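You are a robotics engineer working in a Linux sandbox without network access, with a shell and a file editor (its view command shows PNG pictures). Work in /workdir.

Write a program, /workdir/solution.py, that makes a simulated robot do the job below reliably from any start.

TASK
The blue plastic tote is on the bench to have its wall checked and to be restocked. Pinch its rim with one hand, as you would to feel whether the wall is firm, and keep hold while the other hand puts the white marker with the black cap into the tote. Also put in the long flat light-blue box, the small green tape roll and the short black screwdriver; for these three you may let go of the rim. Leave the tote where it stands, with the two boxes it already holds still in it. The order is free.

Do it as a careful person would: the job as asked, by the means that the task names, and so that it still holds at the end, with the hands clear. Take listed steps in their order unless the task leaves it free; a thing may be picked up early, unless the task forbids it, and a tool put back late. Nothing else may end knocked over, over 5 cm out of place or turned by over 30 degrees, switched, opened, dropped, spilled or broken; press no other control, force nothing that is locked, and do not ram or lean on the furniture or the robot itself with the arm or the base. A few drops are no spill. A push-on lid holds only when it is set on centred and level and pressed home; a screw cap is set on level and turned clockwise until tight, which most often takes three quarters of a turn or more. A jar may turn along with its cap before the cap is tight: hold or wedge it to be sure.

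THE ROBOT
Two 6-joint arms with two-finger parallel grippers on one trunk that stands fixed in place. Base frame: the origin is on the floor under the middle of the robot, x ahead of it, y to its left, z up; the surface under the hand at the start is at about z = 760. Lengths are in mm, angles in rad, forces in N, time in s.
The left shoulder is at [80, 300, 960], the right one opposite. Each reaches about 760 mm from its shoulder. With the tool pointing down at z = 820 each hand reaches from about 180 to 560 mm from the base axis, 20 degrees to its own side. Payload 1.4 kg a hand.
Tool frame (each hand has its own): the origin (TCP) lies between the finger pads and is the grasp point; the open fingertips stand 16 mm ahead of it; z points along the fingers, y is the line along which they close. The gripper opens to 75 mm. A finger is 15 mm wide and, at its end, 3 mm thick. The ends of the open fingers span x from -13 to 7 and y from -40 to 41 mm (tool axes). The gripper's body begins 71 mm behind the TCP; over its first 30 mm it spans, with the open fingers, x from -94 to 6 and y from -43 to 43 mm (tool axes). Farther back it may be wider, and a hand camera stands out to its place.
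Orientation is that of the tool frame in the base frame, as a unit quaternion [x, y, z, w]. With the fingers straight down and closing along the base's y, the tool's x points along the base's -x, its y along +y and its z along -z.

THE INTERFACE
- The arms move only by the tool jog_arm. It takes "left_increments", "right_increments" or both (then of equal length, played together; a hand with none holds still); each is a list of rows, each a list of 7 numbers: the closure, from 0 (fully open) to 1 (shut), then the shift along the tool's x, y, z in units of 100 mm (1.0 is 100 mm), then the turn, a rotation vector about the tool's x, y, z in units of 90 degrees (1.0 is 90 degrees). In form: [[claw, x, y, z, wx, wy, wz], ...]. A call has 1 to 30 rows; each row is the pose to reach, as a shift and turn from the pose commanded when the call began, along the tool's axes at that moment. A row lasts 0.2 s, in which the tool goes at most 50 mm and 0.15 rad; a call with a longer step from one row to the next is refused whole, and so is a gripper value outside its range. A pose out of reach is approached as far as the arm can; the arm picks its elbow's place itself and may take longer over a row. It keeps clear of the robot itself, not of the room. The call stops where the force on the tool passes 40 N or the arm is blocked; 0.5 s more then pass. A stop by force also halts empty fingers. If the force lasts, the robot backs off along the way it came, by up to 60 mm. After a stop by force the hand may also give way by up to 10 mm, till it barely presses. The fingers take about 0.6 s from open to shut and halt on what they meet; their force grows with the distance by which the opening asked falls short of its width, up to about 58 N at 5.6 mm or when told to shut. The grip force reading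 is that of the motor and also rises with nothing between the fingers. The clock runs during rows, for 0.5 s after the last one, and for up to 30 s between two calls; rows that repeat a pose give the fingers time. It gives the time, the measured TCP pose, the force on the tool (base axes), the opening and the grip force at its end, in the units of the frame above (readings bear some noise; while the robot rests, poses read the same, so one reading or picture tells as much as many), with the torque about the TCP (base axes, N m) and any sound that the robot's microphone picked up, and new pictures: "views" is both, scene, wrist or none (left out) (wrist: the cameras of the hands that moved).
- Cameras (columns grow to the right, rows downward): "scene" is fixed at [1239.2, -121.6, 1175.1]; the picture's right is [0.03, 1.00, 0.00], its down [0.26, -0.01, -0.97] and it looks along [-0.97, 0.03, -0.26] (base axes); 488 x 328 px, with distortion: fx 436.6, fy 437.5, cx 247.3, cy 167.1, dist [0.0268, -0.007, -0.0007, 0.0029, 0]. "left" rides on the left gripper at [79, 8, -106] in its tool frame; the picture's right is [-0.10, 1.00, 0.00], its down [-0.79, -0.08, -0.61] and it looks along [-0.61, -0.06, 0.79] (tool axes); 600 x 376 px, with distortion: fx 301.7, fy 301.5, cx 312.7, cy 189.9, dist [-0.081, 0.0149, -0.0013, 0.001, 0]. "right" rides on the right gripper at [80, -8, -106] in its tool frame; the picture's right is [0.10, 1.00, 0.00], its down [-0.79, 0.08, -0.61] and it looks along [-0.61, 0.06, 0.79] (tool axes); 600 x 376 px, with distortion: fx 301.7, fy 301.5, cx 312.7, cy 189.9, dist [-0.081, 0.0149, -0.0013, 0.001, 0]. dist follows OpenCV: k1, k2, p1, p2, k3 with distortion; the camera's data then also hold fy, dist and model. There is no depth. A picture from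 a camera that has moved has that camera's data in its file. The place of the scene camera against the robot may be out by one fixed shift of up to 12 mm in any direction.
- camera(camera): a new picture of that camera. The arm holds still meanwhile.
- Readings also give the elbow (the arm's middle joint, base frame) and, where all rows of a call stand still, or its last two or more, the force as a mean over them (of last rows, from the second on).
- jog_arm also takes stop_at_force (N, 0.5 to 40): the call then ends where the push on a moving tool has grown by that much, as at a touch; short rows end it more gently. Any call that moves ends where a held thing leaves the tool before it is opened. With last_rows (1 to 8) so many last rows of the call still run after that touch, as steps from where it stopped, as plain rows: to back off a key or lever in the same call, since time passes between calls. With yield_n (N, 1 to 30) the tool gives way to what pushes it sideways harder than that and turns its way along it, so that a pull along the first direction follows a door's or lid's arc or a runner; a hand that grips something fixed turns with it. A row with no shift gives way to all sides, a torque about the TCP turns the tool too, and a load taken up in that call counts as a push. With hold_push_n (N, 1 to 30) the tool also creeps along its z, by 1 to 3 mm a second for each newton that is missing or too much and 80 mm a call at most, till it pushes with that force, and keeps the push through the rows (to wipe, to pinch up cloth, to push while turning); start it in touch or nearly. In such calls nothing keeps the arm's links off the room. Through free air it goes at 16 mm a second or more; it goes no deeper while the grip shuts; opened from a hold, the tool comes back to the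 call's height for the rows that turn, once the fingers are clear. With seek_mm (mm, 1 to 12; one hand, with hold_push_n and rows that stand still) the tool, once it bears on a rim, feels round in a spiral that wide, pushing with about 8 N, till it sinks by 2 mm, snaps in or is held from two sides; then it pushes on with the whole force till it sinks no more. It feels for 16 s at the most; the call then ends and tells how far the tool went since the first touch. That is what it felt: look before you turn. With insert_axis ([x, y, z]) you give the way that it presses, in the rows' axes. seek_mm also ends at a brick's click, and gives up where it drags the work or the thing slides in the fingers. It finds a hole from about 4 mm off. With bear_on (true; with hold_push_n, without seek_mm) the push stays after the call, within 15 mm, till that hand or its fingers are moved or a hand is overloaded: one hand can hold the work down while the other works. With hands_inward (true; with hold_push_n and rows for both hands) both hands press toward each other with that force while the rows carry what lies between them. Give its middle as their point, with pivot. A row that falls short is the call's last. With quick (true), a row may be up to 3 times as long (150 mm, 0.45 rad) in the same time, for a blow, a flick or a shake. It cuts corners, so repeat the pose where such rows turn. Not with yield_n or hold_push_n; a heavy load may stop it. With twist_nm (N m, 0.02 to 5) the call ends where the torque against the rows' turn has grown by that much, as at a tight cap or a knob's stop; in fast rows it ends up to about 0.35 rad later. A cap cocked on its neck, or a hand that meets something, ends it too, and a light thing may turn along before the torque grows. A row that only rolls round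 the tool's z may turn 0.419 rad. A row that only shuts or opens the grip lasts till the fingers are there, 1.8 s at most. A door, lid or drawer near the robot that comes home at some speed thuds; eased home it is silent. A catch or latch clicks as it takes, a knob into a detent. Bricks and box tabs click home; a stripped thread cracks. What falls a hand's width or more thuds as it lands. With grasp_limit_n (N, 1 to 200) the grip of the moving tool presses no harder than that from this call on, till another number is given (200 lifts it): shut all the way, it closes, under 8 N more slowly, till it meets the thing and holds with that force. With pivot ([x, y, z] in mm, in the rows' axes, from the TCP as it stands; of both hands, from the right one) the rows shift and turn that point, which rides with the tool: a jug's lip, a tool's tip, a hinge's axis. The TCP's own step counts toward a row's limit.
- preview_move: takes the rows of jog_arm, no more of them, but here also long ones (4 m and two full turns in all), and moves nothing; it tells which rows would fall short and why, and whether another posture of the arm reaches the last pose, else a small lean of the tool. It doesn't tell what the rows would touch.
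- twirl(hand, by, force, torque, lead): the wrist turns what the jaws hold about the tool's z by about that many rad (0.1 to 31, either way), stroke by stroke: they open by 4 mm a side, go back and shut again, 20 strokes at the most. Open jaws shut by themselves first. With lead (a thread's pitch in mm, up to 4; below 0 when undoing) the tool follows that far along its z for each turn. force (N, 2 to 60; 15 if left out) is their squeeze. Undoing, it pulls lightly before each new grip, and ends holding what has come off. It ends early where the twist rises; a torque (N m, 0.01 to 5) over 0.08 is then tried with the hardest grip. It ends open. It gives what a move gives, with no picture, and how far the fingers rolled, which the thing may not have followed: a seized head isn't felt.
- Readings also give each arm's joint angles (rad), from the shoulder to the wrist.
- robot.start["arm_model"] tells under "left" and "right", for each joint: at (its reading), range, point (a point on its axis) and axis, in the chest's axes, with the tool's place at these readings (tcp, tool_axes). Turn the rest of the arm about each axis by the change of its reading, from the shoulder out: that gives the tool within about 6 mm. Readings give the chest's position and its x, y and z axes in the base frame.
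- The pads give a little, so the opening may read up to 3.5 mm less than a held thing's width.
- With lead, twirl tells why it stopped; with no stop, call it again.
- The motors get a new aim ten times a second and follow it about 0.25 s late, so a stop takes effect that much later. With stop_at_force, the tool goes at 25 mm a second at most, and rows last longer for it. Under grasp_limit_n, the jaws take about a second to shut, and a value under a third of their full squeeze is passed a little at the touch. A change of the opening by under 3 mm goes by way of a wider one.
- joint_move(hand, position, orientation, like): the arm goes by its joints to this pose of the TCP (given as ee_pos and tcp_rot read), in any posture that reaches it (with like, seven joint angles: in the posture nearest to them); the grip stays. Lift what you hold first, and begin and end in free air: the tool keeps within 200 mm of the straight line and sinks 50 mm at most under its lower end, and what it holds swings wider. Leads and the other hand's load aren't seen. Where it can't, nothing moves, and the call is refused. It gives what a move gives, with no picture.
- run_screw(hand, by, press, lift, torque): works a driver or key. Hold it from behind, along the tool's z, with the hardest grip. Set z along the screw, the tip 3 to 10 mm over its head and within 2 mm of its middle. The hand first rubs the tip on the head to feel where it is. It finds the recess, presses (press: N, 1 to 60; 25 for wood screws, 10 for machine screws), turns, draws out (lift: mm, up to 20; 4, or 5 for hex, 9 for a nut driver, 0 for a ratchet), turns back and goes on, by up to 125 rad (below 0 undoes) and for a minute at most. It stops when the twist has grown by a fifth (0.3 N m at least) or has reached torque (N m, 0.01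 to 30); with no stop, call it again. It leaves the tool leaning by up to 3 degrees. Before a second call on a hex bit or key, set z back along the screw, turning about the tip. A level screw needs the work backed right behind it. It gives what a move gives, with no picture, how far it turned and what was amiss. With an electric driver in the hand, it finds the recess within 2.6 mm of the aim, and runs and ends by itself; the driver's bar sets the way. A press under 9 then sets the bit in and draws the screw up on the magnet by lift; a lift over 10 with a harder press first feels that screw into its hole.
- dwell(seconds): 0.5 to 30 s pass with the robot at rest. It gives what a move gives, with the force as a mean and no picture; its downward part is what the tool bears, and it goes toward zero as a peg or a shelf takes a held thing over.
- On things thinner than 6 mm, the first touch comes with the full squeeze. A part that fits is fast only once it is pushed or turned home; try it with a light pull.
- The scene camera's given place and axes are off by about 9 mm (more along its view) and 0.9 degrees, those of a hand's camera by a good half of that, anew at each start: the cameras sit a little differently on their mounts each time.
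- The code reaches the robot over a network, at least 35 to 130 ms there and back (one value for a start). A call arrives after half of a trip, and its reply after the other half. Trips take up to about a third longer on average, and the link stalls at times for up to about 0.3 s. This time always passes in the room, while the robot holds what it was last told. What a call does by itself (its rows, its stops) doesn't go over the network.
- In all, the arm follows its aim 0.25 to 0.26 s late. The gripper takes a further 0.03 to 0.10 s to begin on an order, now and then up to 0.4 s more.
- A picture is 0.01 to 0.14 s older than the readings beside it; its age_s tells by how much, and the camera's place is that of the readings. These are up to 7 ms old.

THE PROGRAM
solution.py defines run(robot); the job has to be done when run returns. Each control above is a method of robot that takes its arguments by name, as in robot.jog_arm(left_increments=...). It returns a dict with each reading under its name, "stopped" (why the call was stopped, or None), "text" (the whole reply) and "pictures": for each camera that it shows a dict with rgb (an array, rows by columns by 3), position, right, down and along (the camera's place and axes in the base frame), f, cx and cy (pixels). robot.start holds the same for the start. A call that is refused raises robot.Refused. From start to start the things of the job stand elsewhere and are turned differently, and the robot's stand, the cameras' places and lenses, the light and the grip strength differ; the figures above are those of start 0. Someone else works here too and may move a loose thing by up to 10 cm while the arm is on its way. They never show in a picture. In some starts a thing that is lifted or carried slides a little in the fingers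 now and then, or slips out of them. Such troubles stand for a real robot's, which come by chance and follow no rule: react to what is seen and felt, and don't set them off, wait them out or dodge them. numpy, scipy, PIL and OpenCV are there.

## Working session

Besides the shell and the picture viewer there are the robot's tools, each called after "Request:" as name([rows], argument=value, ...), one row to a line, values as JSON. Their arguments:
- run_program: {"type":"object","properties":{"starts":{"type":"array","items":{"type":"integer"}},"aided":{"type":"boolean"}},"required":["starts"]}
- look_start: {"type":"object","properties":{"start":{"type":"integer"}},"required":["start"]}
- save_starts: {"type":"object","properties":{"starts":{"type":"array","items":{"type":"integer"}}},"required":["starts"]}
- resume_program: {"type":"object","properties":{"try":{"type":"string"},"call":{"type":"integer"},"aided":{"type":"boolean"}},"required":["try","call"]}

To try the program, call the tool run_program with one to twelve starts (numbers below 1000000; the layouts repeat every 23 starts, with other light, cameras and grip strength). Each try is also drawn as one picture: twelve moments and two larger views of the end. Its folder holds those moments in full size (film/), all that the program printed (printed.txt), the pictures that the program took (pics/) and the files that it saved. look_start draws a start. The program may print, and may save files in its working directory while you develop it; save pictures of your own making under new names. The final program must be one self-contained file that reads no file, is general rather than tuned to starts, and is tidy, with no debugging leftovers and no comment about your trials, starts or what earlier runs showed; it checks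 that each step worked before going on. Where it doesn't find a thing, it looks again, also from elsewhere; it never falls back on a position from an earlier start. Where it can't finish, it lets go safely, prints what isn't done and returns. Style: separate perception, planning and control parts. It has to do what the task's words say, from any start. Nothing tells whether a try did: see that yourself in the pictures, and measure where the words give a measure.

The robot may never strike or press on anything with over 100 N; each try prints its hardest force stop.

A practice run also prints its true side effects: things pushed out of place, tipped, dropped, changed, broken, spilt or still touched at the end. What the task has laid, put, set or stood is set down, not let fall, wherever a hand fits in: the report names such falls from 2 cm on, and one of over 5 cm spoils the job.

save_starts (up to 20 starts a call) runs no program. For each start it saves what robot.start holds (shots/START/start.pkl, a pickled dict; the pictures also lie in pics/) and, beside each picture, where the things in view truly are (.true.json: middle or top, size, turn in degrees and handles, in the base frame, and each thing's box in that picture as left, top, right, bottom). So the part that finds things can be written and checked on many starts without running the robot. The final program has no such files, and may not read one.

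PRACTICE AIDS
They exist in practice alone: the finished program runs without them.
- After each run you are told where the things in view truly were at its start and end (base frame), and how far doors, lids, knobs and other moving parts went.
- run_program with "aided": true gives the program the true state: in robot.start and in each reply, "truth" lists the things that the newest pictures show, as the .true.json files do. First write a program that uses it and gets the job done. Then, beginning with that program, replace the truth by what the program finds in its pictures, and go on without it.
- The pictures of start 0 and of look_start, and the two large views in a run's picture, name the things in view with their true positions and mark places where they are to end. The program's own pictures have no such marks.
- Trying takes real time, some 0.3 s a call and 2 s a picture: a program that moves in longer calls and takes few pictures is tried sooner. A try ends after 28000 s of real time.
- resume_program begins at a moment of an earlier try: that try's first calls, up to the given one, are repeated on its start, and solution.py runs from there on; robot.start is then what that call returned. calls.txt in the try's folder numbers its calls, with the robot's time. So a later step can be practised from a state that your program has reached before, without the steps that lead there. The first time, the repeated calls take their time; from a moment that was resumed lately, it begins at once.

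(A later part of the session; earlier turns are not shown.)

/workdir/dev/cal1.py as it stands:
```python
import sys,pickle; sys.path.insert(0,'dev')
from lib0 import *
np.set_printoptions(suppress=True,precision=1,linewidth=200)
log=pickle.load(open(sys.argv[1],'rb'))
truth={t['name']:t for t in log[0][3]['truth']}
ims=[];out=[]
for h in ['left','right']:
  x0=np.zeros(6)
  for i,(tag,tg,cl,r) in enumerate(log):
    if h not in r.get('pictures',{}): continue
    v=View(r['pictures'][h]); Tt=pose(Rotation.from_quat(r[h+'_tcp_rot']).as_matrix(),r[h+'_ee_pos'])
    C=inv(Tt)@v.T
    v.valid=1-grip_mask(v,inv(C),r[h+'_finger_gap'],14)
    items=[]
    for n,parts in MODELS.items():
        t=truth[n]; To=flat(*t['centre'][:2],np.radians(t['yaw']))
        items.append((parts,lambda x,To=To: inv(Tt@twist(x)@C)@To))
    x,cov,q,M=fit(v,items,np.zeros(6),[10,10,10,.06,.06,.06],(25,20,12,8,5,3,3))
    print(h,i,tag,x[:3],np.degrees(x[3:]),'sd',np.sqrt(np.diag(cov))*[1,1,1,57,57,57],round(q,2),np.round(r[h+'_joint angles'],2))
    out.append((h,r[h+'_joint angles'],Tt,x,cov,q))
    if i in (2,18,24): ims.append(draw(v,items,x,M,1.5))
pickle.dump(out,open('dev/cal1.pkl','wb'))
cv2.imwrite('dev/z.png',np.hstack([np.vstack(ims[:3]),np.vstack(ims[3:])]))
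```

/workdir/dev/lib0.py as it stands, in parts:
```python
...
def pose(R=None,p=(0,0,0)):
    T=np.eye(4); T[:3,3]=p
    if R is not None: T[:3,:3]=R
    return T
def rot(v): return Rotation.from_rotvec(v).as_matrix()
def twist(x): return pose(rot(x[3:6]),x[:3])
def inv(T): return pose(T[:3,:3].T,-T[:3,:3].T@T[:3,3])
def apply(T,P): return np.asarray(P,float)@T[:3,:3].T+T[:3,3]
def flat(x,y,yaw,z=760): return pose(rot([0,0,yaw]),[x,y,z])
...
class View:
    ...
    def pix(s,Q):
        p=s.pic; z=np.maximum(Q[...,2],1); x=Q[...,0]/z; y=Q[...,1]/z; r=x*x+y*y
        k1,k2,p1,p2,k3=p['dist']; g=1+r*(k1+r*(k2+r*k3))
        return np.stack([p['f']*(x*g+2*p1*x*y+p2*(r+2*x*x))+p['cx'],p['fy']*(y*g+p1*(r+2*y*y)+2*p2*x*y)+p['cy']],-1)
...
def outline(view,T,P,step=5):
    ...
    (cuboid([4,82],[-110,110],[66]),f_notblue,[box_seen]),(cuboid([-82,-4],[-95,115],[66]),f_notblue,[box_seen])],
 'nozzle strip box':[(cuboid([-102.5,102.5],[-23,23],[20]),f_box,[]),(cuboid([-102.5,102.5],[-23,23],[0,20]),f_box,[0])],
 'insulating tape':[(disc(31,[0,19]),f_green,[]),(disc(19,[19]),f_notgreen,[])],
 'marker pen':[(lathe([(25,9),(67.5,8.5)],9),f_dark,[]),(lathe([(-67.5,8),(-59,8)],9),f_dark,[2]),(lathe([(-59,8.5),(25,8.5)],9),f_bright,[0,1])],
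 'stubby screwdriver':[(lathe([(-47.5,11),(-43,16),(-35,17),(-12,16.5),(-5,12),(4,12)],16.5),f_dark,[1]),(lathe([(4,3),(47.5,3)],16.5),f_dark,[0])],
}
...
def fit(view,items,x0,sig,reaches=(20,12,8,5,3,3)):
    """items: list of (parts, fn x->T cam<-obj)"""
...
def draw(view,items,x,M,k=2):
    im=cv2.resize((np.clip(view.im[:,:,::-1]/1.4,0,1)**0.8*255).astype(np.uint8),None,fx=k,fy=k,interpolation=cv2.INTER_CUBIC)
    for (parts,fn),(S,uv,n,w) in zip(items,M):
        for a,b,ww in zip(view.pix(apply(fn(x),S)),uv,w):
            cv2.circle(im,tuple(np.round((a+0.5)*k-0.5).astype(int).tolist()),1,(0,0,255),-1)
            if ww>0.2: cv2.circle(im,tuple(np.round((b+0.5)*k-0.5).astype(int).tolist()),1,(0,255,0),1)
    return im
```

View /workdir/dev/z.png

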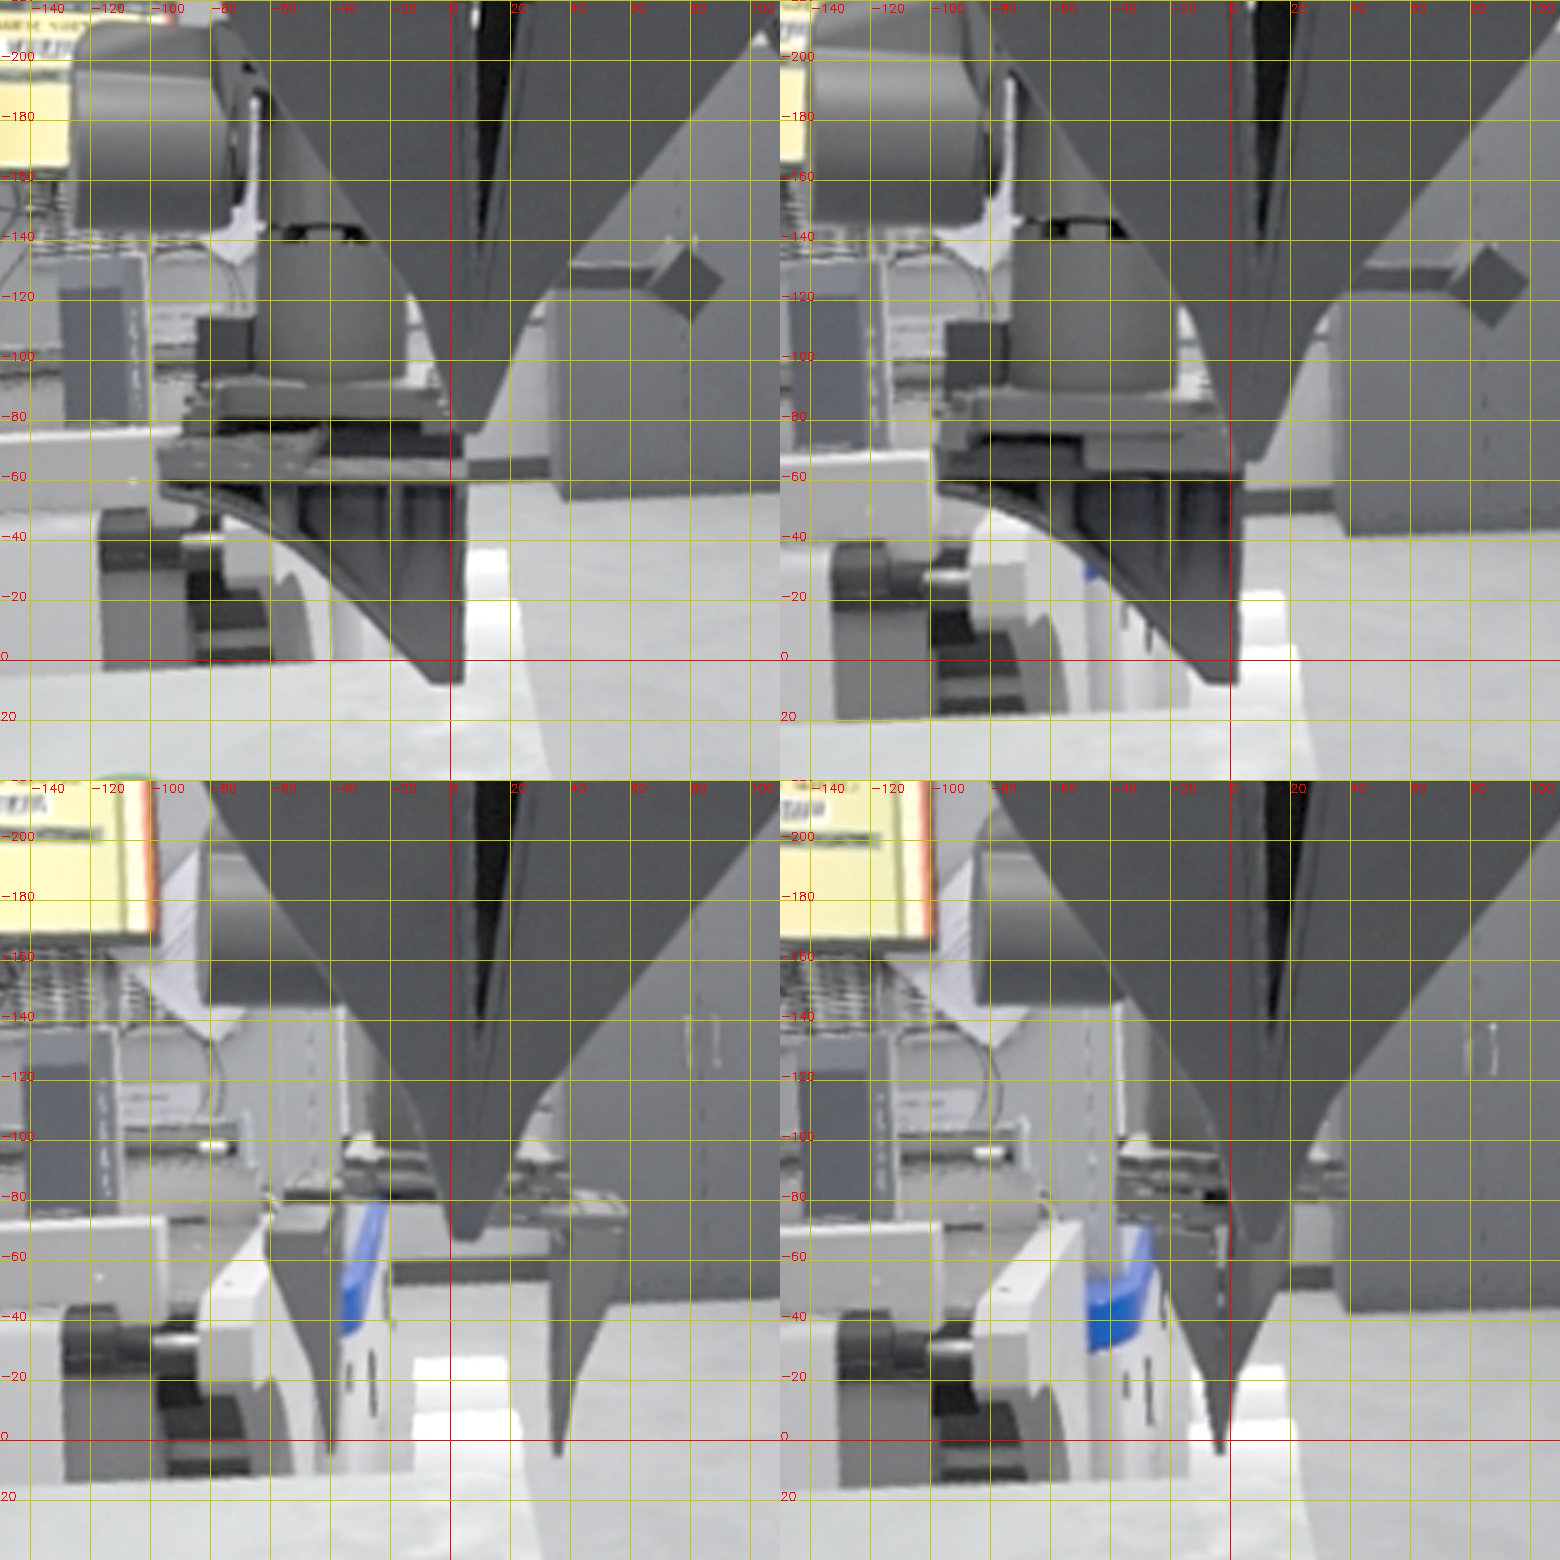

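```bash
cd /workdir; sed -i 's/^    res=\[\]$/    res=[(np.zeros((0,3)),np.zeros((0,2)),np.zeros((0,2)),np.zeros(0))]/' dev/lib0.py; python3 dev/cal1.py runs/003_start0/log.pkl
```

```text
left 0 start [-2.6  3.5 -4.2] [ 0.4 -1.9  1. ] sd [1.8 1.1 1.5 0.4 0.8 0.2] 0.67 [-0.   0.5  0.   1.6  1.1  1.6 -0. ]
left 2 c0 [-0.3  0.1 -7.1] [ 0.3 -2.5  0.9] sd [2.8 1.5 3.3 0.3 0.7 0.2] 0.95 [0.2 0.  0.  1.7 1.2 1.6 0.2]
left 4 c1 [-1.3  1.2 -7.3] [-0.8 -2.1  1.1] sd [1.9 1.7 2.7 0.3 0.5 0.2] 0.85 [ 0.2  0.   0.   1.7  1.2  1.5 -0.3]
left 6 c2 [ 3.1  0.  -5.6] [ 1.5 -2.7  0.8] sd [3.7 2.3 4.  0.6 0.9 0.2] 0.93 [0.1 0.  0.  1.7 1.3 1.7 0.7]
left 8 c3 [ -2.9  -3.5 -12. ] [-1.3 -1.7  1.1] sd [1.9 3.1 2.7 0.5 0.3 0.2] 0.78 [ 0.3  0.2  0.   1.3  1.3  1.5 -0.2]
left 10 c4 [ -5.   -3.9 -11. ] [-1.4 -0.9  0.7] sd [1.7 2.3 2.5 0.4 0.6 0.2] 0.84 [ 0.4  0.7  0.   0.9  1.5  1.6 -0.4]
left 12 c5 [ -7.   -0.7 -11. ] [-1.7  0.3  0.6] sd [5.5 5.4 5.6 1.6 1.5 0.3] 0.79 [ 0.5  0.6  0.   1.1  1.5  1.6 -1.1]
left 14 c6 [ -8.4  -1.1 -11.1] [-1.9  0.7  1.4] sd [1.9 2.6 3.2 0.5 0.5 0.3] 0.7 [ 0.3  0.4  0.   1.3  1.4  1.3 -1.3]
left 16 c7 [-1.2 -4.7 -9.4] [-0.9 -2.   1.2] sd [1.2 1.8 1.8 0.3 0.4 0.2] 0.78 [ 0.3  0.7  0.   0.9  1.5  1.6 -0.1]
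left 18 c8 [ 5.7 -0.9 -3.8] [ 1.  -3.7  1. ] sd [2.7 2.1 1.4 0.5 0.8 0.2] 0.71 [0.2 0.7 0.  1.  1.5 1.6 0.7]
left 20 c9 [ 1.6  6.5 -6.8] [ 3.5 -1.2  1.6] sd [3.5 3.1 2.1 0.8 1.1 0.4] 0.92 [0.1 0.5 0.  1.2 1.4 1.6 1.4]
left 22 c10 [ -0.8   9.8 -11.9] [ 2.7 -1.2  1.2] sd [4.2 3.4 6.5 1.4 1.7 0.5] 0.47 [0.  0.4 0.  1.5 0.8 1.6 0. ]
left 24 c11 [-3.8  3.4 -3.8] [ 1.4 -1.   1.5] sd [1.2 0.8 1.4 0.5 0.7 0.2] 0.74 [ 0.   0.7  0.   1.4  1.1  1.6 -0. ]
left 26 c12 [-7.5  5.  -2.7] [0.4 1.8 1.7] sd [2.5 2.  1.7 1.1 1.6 0.3] 0.77 [ 0.1  0.6  0.   1.5  1.   1.6 -1.1]
left 28 c13 [-0.1  2.5 -7.9] [ 2.1 -1.8  0.7] sd [1.5 1.  1.3 0.7 0.8 0.4] 0.69 [-0.1  0.6  0.   1.5  1.   1.6  1.1]
left 30 c14 [-3.4  4.2 -4.1] [ 0.5 -1.7  0.9] sd [2.5 1.2 2.2 0.3 0.8 0.2] 0.86 [-0.   0.4  0.   1.4  1.3  1.6 -0. ]
left 32 g [-3.3  4.2 -4.1] [ 0.5 -1.7  1. ] sd [2.5 1.2 2.2 0.3 0.8 0.2] 0.84 [ 0.   0.4  0.   1.4  1.3  1.6 -0. ]
left 34 g [-2.9  3.9 -4.2] [ 0.5 -1.8  0.9] sd [2.5 1.2 2.3 0.3 0.8 0.2] 0.9 [ 0.   0.4  0.   1.4  1.3  1.6 -0. ]
left 36 g [-2.8  3.8 -4.2] [ 0.4 -1.9  0.9] sd [2.5 1.2 2.3 0.3 0.8 0.2] 0.9 [ 0.   0.4  0.   1.4  1.3  1.6 -0. ]
left 38 g [-2.7  3.7 -4.1] [ 0.4 -1.9  0.9] sd [2.4 1.2 2.2 0.3 0.8 0.2] 0.92 [ 0.   0.4  0.   1.4  1.3  1.6 -0. ]
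left 40 g [-1.9  3.3 -4.2] [ 0.3 -2.1  0.8] sd [2.5 1.2 2.2 0.3 0.8 0.2] 0.92 [ 0.   0.4  0.   1.4  1.3  1.6 -0. ]
right 0 start [ 5.3  1.5 -4.9] [ 1.5 -2.6 -1.8] sd [1.3 0.9 1.7 0.3 0.7 0.3] 0.79 [-0.   0.5  0.   1.6  1.1  1.6 -0. ]
right 2 c0 [ 4.8 -1.2 -2. ] [-0.3 -2.7 -2.5] sd [1.  1.8 0.9 0.3 0.2 0.2] 0.9 [0.2 0.  0.  1.7 1.2 1.6 0.2]
right 4 c1 [ 3.4  0.6 -3.9] [ 1.5 -2.1 -2.7] sd [1.5 1.1 1.5 0.2 0.4 0.2] 0.85 [ 0.2  0.   0.   1.7  1.2  1.5 -0.3]
right 6 c2 [ 6.7  1.6 -2.9] [-1.3 -2.6 -2.7] sd [2.2 0.8 1.2 0.2 0.3 0.2] 0.94 [0.1 0.  0.  1.7 1.3 1.7 0.7]
right 8 c3 [ 4.7  3.2 -4.6] [ 1.4 -2.4 -2.6] sd [1.2 1.2 0.9 0.2 0.3 0.1] 0.96 [ 0.3  0.2  0.   1.3  1.3  1.5 -0.2]
right 10 c4 [ 2.4  2.9 -1.5] [ 1.4 -1.9 -2.6] sd [0.9 1.2 0.6 0.3 0.3 0.2] 0.96 [ 0.4  0.7  0.   0.9  1.5  1.6 -0.4]
right 12 c5 [ 0.6 -0.1 -2.1] [ 2.2 -0.5 -2.6] sd [0.7 1.3 0.5 0.3 0.3 0.1] 0.96 [ 0.5  0.6  0.   1.1  1.5  1.6 -1.1]
right 14 c6 [ 0.8  0.5 -1.9] [ 2.3  0.1 -3.3] sd [0.8 1.2 0.5 0.3 0.2 0.1] 0.93 [ 0.3  0.4  0.   1.3  1.4  1.3 -1.3]
right 16 c7 [ 5.1  4.9 -0.4] [ 0.8 -2.7 -2.7] sd [0.8 0.6 0.4 0.2 0.2 0.1] 0.86 [ 0.3  0.7  0.   0.9  1.5  1.6 -0.1]
right 18 c8 [ 8.5  2.8 -1.3] [-0.8 -2.6 -2.9] sd [1.1 0.5 0.4 0.2 0.3 0.1] 0.9 [0.2 0.7 0.  1.  1.5 1.6 0.7]
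right 20 c9 [ 8.7 -0.3 -3. ] [-2.3 -1.5 -3. ] sd [0.9 1.6 1.  0.5 0.3 0.2] 0.91 [0.1 0.6 0.  1.2 1.4 1.6 1.4]
right 22 c10 [ 2.9  0.9 -3.1] [ 0.1 -2.6 -3.1] sd [1.4 0.9 1.  0.3 0.5 0.2] 0.81 [0.  0.4 0.  1.5 0.8 1.6 0. ]
right 24 c11 [ 7.2  1.5 -8.3] [ 2.1 -2.4 -1.9] sd [1.5 0.6 1.3 0.3 0.7 0.4] 0.74 [ 0.   0.7  0.   1.4  1.1  1.6 -0. ]
right 26 c12 [ 2.6 -1.4 -2.9] [ 2.2  0.2 -2.9] sd [0.9 0.7 0.8 0.4 0.6 0.2] 0.9 [ 0.1  0.6  0.   1.5  1.   1.6 -1.1]
right 28 c13 [ 5.3  0.5 -2.3] [-1.8 -1.5 -3. ] sd [0.3 0.5 0.4 0.2 0.2 0.1] 0.77 [-0.1  0.6  0.   1.6  1.   1.6  1.1]
right 30 c14 [ 5.7 -0.7 -1.8] [ 0.6 -2.8 -2.2] sd [1.3 1.2 1.5 0.3 0.4 0.2] 0.78 [0.  0.4 0.  1.4 1.3 1.6 0. ]
right 32 g [ 5.7 -0.6 -2. ] [ 0.7 -2.8 -2.2] sd [1.2 1.2 1.4 0.3 0.4 0.2] 0.8 [0.  0.4 0.  1.4 1.3 1.6 0. ]
right 34 g [ 6.3  0.3 -3. ] [ 1.  -2.9 -2.1] sd [1.3 1.7 1.7 0.4 0.3 0.3] 0.77 [0.  0.4 0.  1.4 1.3 1.6 0. ]
right 36 g [ 5.3 -1.6 -0.4] [ 0.3 -2.7 -2.5] sd [1.1 1.3 1.3 0.3 0.3 0.2] 0.75 [0.  0.4 0.  1.4 1.3 1.6 0. ]
right 38 g [ 4.9 -2.2 -0. ] [ 0.1 -2.6 -2.5] sd [1.  1.2 1.3 0.3 0.3 0.2] 0.76 [ 0.   0.4  0.   1.4  1.3  1.6 -0. ]
right 40 g [ 5.  -1.9 -0.1] [ 0.2 -2.6 -2.5] sd [1.  1.2 1.2 0.3 0.3 0.2] 0.78 [ 0.   0.4  0.   1.4  1.3  1.6 -0. ]
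```

View /workdir/dev/z.png

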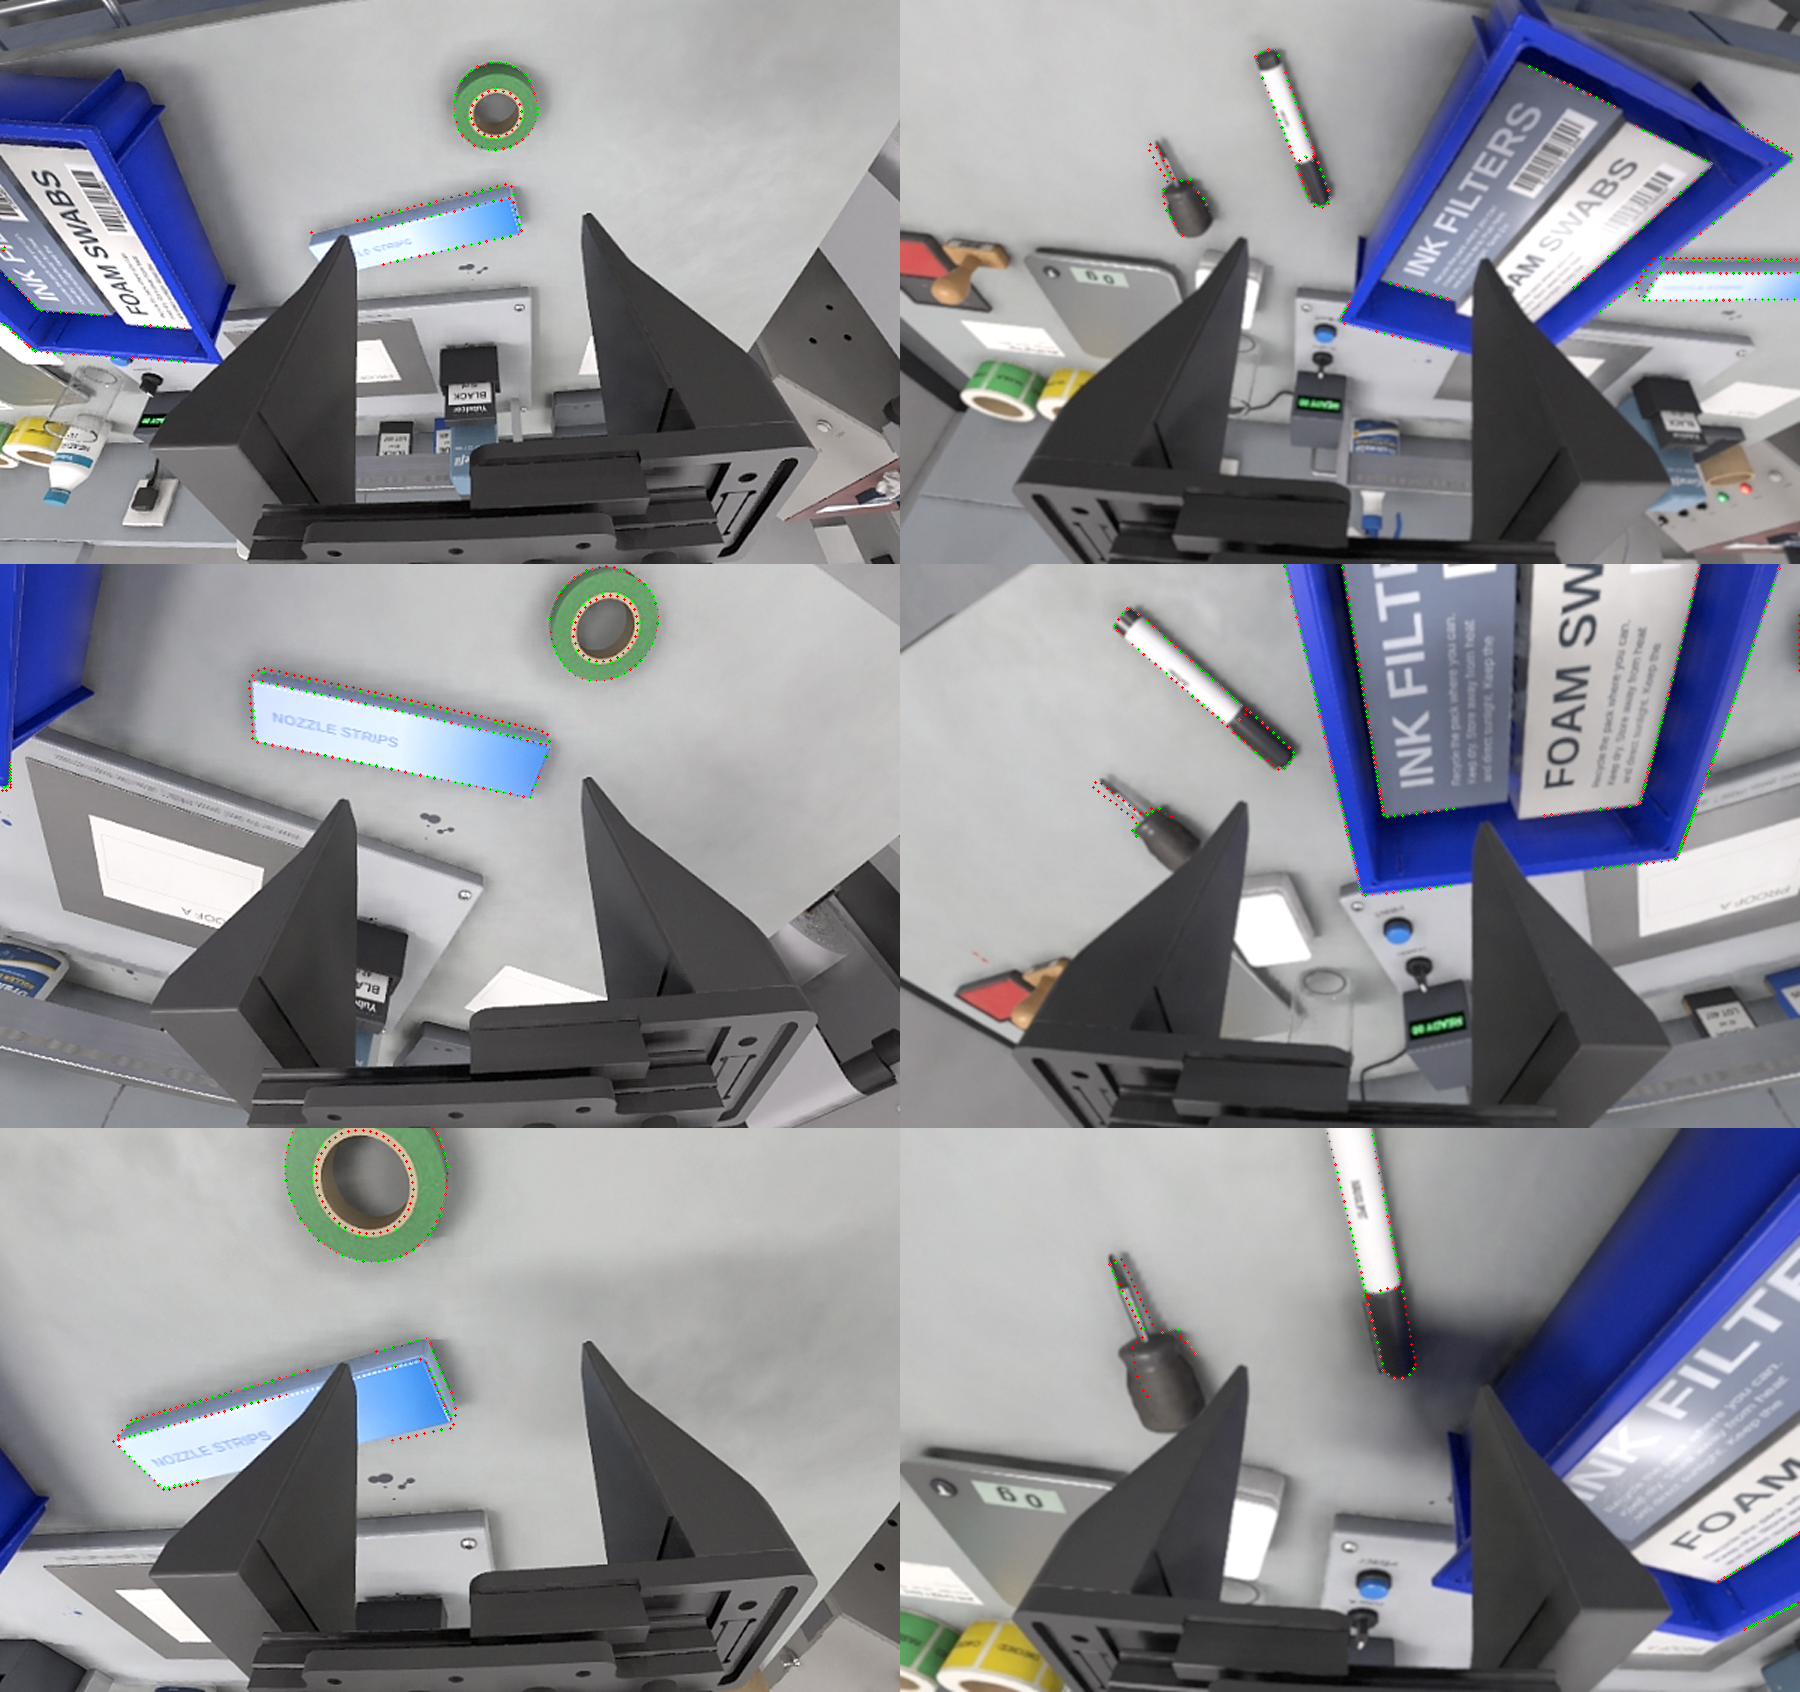

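```bash
cd /workdir; cat > dev/shape.py <<'E'
import sys,pickle; sys.path.insert(0,'dev')
from lib0 import *
log=pickle.load(open('runs/003_start0/log.pkl','rb'))
cal=pickle.load(open('dev/cal1.pkl','rb'))
truth={t['name']:t for t in log[0][3]['truth']}
idx={}
k=0
for h in ['left','right']:
  for i,(tag,tg,cl,r) in enumerate(log):
    if h in r.get('pictures',{}): idx[h,i]=cal[k]; k+=1
rows=[]
for name,h,i,z in [('stubby screwdriver','right',28,16.5),('stubby screwdriver','right',24,16.5),('marker pen','right',26,9),('marker pen','right',28,9),('insulating tape','left',0,19),('nozzle strip box','left',18,20)]:
    r=log[i][3]; v=View(r['pictures'][h]); Tt=idx[h,i][2]; C=inv(Tt)@v.T
    t=truth[name]; To=flat(*t['centre'][:2],np.radians(t['yaw']))
    T=inv(Tt@twist(idx[h,i][3])@C)@To
    eye=inv(T)[:3,3]-[0,0,z]; side=np.cross(eye,[1,0,0]); side/=np.linalg.norm(side)
    if name[0] in 'in': side=np.array([0,1.,0])
    K=6 if name[0]!='n' else 4; W=450/K
    a,b=np.meshgrid(np.arange(-W,W,1/K),np.arange(-240/K,240/K,1/K))
    P=a[...,None]*[1,0,0]+b[...,None]*side+[0,0,z]
    im=cv2.remap(v.im,*[v.pix(apply(T,P))[...,j].astype(np.float32) for j in(0,1)],cv2.INTER_CUBIC)
    im=(np.clip(im[:,:,::-1]/1.4,0,1)**0.7*255).astype(np.uint8).copy()
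    for x in range(-110,111,10): 
        cv2.line(im,(450+x*K,0),(450+x*K,480),(0,200,200) if x else (0,0,255),1); cv2.putText(im,str(x),(450+x*K,12),0,0.4,(0,0,255),1)
    for y in range(-60,61,10): cv2.line(im,(0,240+y*K),(900,240+y*K),(0,200,200) if y else (0,0,255),1)
    rows.append(im)
cv2.imwrite('dev/z.png',np.vstack([np.hstack(rows[i:i+2]) for i in (0,2,4)]))
for tag,tg,cl,r in log[:12]:
    for h in ['left']:
        if h in r.get('pictures',{}):
            Tt=pose(Rotation.from_quat(r[h+'_tcp_rot']).as_matrix(),r[h+'_ee_pos']); C=inv(Tt)@View(r['pictures'][h]).T
            print(np.round(C[:3,3],1),np.round(Rotation.from_matrix(C[:3,:3]).as_rotvec(degrees=True),2))
E
python3 dev/shape.py
```

```text
[  80.1    6.6 -105.8] [-28.45 -31.42  91.76]
[  80.4    7.5 -105.7] [-28.42 -31.4   91.72]
[  79.9    6.9 -105.6] [-28.56 -31.44  91.74]
[  80.5    7.4 -106.1] [-28.41 -31.37  91.8 ]
[  79.8    7.1 -106.1] [-28.44 -31.45  91.74]
[  79.6    7.2 -105.4] [-28.52 -31.42  91.8 ]
```

View /workdir/dev/z.png

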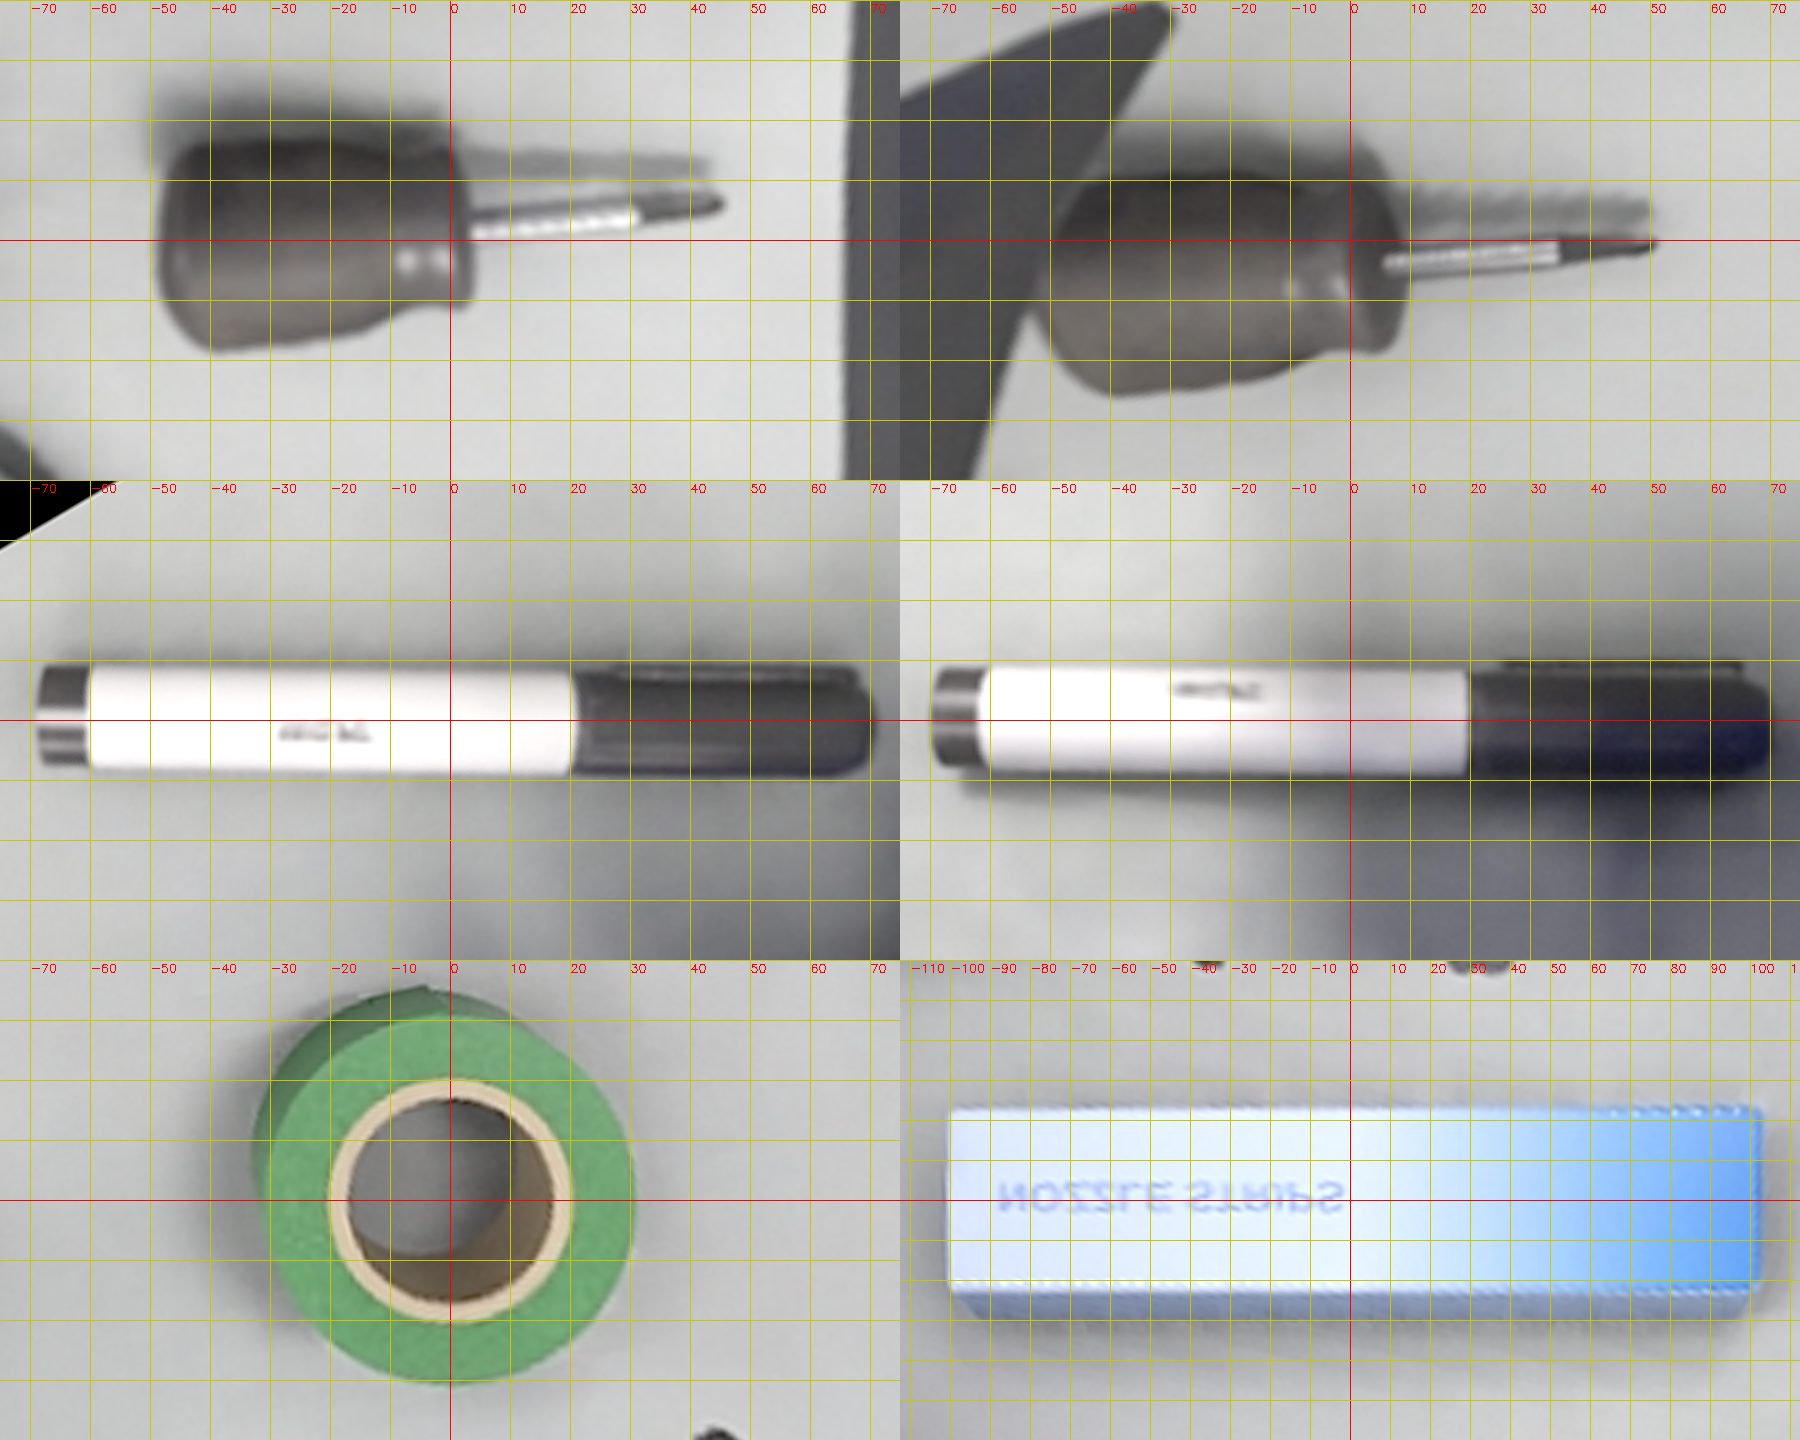

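```bash
cd /workdir; df -h . | tail -1; cat > dev/mount.py <<'E'
import sys,pickle; sys.path.insert(0,'dev')
from lib0 import *
from scipy.optimize import least_squares
np.set_printoptions(suppress=True,precision=2,linewidth=200)
log=pickle.load(open('runs/003_start0/log.pkl','rb'))
for h in ['left','right']:
    print(h,[np.median(r['pictures'][h]['rgb'][:140].reshape(-1,3),0).astype(int).tolist() for _,_,_,r in log if h in r.get('pictures',{})][:14])
def fingers(g,s):
    tip,kink,zk,base,xp,xm,zm=s
    parts=[]
    for k,sg in enumerate((-1,1)):
        a=np.array([(7,g,16),(7,g+tip,16),(xp,g,16),(xp,g+tip,16),(7,g+kink,zk),(7,g,zk),(-31,g,zk)],float)*[1,sg,1]
        b=np.array([(7,g+kink,zk),(7,g,zk),(-31,g,zk),(7,g+base,-42),(7,g,-42),(xm,g,zm)],float)*[1,sg,1]
        parts+=[(a,f_dark,[lambda S,e:S[:,2]>zk+1]),(b,f_dark,[lambda S,e:(S[:,2]<zk-1)&(S[:,2]>np.where(S[:,0]>6,-40,-25))&((S[:,0]<0)|(np.abs(S[:,1])>g+kink))])]
    return parts
data=[]
for s in range(40):
    st=pickle.load(open(f'shots/{s}/start.pkl','rb'))
    for h in ['left','right']:
        v=View(st['pictures'][h]); Tt=pose(Rotation.from_quat(st[h+'_tcp_rot']).as_matrix(),st[h+'_ee_pos'])
        data.append((h,v,inv(Tt)@v.T))
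for h in ['left','right']:
    C=[c for hh,_,c in data if hh==h]
    print(h,np.mean([c[:3,3] for c in C],0),Rotation.from_matrix([c[:3,:3] for c in C]).mean().as_rotvec(degrees=True))
shape=np.array([2.3,7.3,-10,21,-4,-57,-32])
for it in range(3):
    X=[];MM=[];Q=[];ims=[]
    for h,v,C in data:
        items=[(fingers(37.5,shape),lambda x,C=C: inv(pose(rot(x[3:])@C[:3,:3],C[:3,3]+x[:3])))]
        x,cov,q,M=fit(v,items,np.zeros(6),[3,3,3,.008,.008,.008],(30,20,12,8,5,3,3))
        X.append(x);Q.append(q);MM.append((v,items[0][1](x),M[0]))
        if len(ims)<6: ims.append(draw(v,items,x,M,2)[250:650,150:1050])
    X=np.array(X); print('mean',X.mean(0)*[1,1,1,57,57,57],'sd',X.std(0)*[1,1,1,57,57,57],np.percentile(Q,[0,10,50]))
    def res(s):
        out=[]
        parts=fingers(37.5,s)
        for v,T,(S,uv,n,w) in MM[::2]:
            d=[]
            for P,_,_ in parts:
                S2,u2,n2,_=outline(v,T,P,6)
                D=np.linalg.norm(uv[:,None]-u2[None],axis=2); k=D.argmin(1)
                d.append(np.where(D.min(1)<12,((uv-u2[k])*n2[k]).sum(1),50))
            out.append(np.clip(np.min(d,0),-4,4)*w)
        return np.concatenate(out)
    r=least_squares(res,shape,loss='cauchy',f_scale=0.7,diff_step=0.01,max_nfev=8); shape=r.x; print(shape,np.sqrt(np.mean(r.fun**2)))
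print(np.c_[X*[1,1,1,57,57,57],Q][:24])
cv2.imwrite('dev/z.png',np.hstack([np.vstack(ims[:3]),np.vstack(ims[3:])]))
E
time python3 dev/mount.py
```

```text
/dev/vda        252G  1.6G   80G   2% /
left [[156, 150, 146], [145, 140, 137], [139, 136, 133], [145, 140, 137], [130, 128, 131], [127, 125, 126], [135, 131, 130], [140, 136, 136], [145, 141, 141], [154, 151, 149], [143, 142, 140], [152, 149, 147], [142, 138, 134], [145, 141, 137]]
right [[161, 161, 163], [141, 140, 145], [135, 134, 137], [122, 122, 131], [123, 122, 128], [118, 118, 132], [122, 125, 146], [100, 104, 125], [127, 126, 142], [143, 142, 146], [120, 119, 125], [136, 136, 142], [142, 142, 147], [145, 144, 142]]
left [  79.4     7.72 -105.46] [-28.44 -31.37  91.78]
right [  79.62   -7.87 -105.3 ] [-30.57 -27.72  81.09]
mean [ 0.72 -0.03  1.83 -0.05 -0.05  0.03] sd [3.71 2.8  3.89 0.19 0.14 0.17] [0.5  0.55 0.71]
[  2.48   7.69 -10.98  20.89  -4.1  -49.03 -39.42] 0.7433081522002369
mean [ 0.7  -0.03  1.53 -0.04  0.01  0.02] sd [3.77 2.79 4.08 0.19 0.14 0.18] [0.52 0.6  0.76]
[  2.55   7.84 -11.45  20.85  -3.92 -47.63 -58.34] 0.802548788280478
mean [ 0.75 -0.03  1.23 -0.04  0.03  0.02] sd [3.84 2.8  4.31 0.19 0.14 0.18] [0.53 0.64 0.81]
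[  2.54   7.96 -11.79  20.81  -3.92 -37.87 -59.29] 0.8294629879388601
[[-1.34  2.28 -2.1   0.03 -0.13 -0.16  0.86]
 [ 4.87  0.59  2.18  0.06  0.15 -0.12  0.57]
 [-1.37  1.73  0.76 -0.12 -0.09 -0.04  0.83]
 [-3.77  6.54 -0.33 -0.06 -0.13 -0.41  0.64]
 [-0.21  0.77  6.07  0.02  0.15 -0.1   0.82]
 [-9.06 -0.05  7.51 -0.18 -0.39  0.23  0.85]
 [ 5.64  0.11 -1.55 -0.11  0.14  0.1   0.97]
 [ 0.57 -5.84 -4.34  0.34 -0.09  0.13  0.72]
 [ 6.46  0.7  -4.33  0.1   0.13  0.01  0.82]
 [ 4.13  1.69 -2.67 -0.01  0.09 -0.23  0.71]
 [-2.01 -3.02  1.48 -0.05  0.03  0.24  0.83]
 [ 3.75 -1.58  3.89 -0.19  0.2   0.15  0.65]
 [-6.43 -4.54  7.66  0.09  0.16  0.21  0.69]
 [ 6.01  0.08  6.32 -0.27  0.26  0.12  0.76]
 [-3.3  -3.09  5.13 -0.16 -0.06  0.31  0.79]
 [ 4.07 -1.25 -4.44 -0.11  0.04  0.04  0.77]
 [-1.46 -0.8   8.99  0.11  0.04 -0.04  0.84]
 [ 5.56 -2.03 -3.37  0.06  0.08  0.01  0.7 ]
 [-4.56 -2.23  8.64  0.11 -0.14  0.02  0.77]
 [ 0.38 -1.87  3.12 -0.41 -0.03  0.37  0.83]
 [-3.82  0.75  1.64 -0.17 -0.17  0.01  0.83]
 [ 4.95  0.37 -5.55 -0.13  0.07 -0.06  0.76]
 [ 5.34  2.74 -5.65 -0.05  0.12 -0.11  0.62]
 [ 1.03  2.98  7.49 -0.37  0.05  0.03  0.73]]
real	0m24.786s
user	0m25.604s
sys	0m0.672s
```

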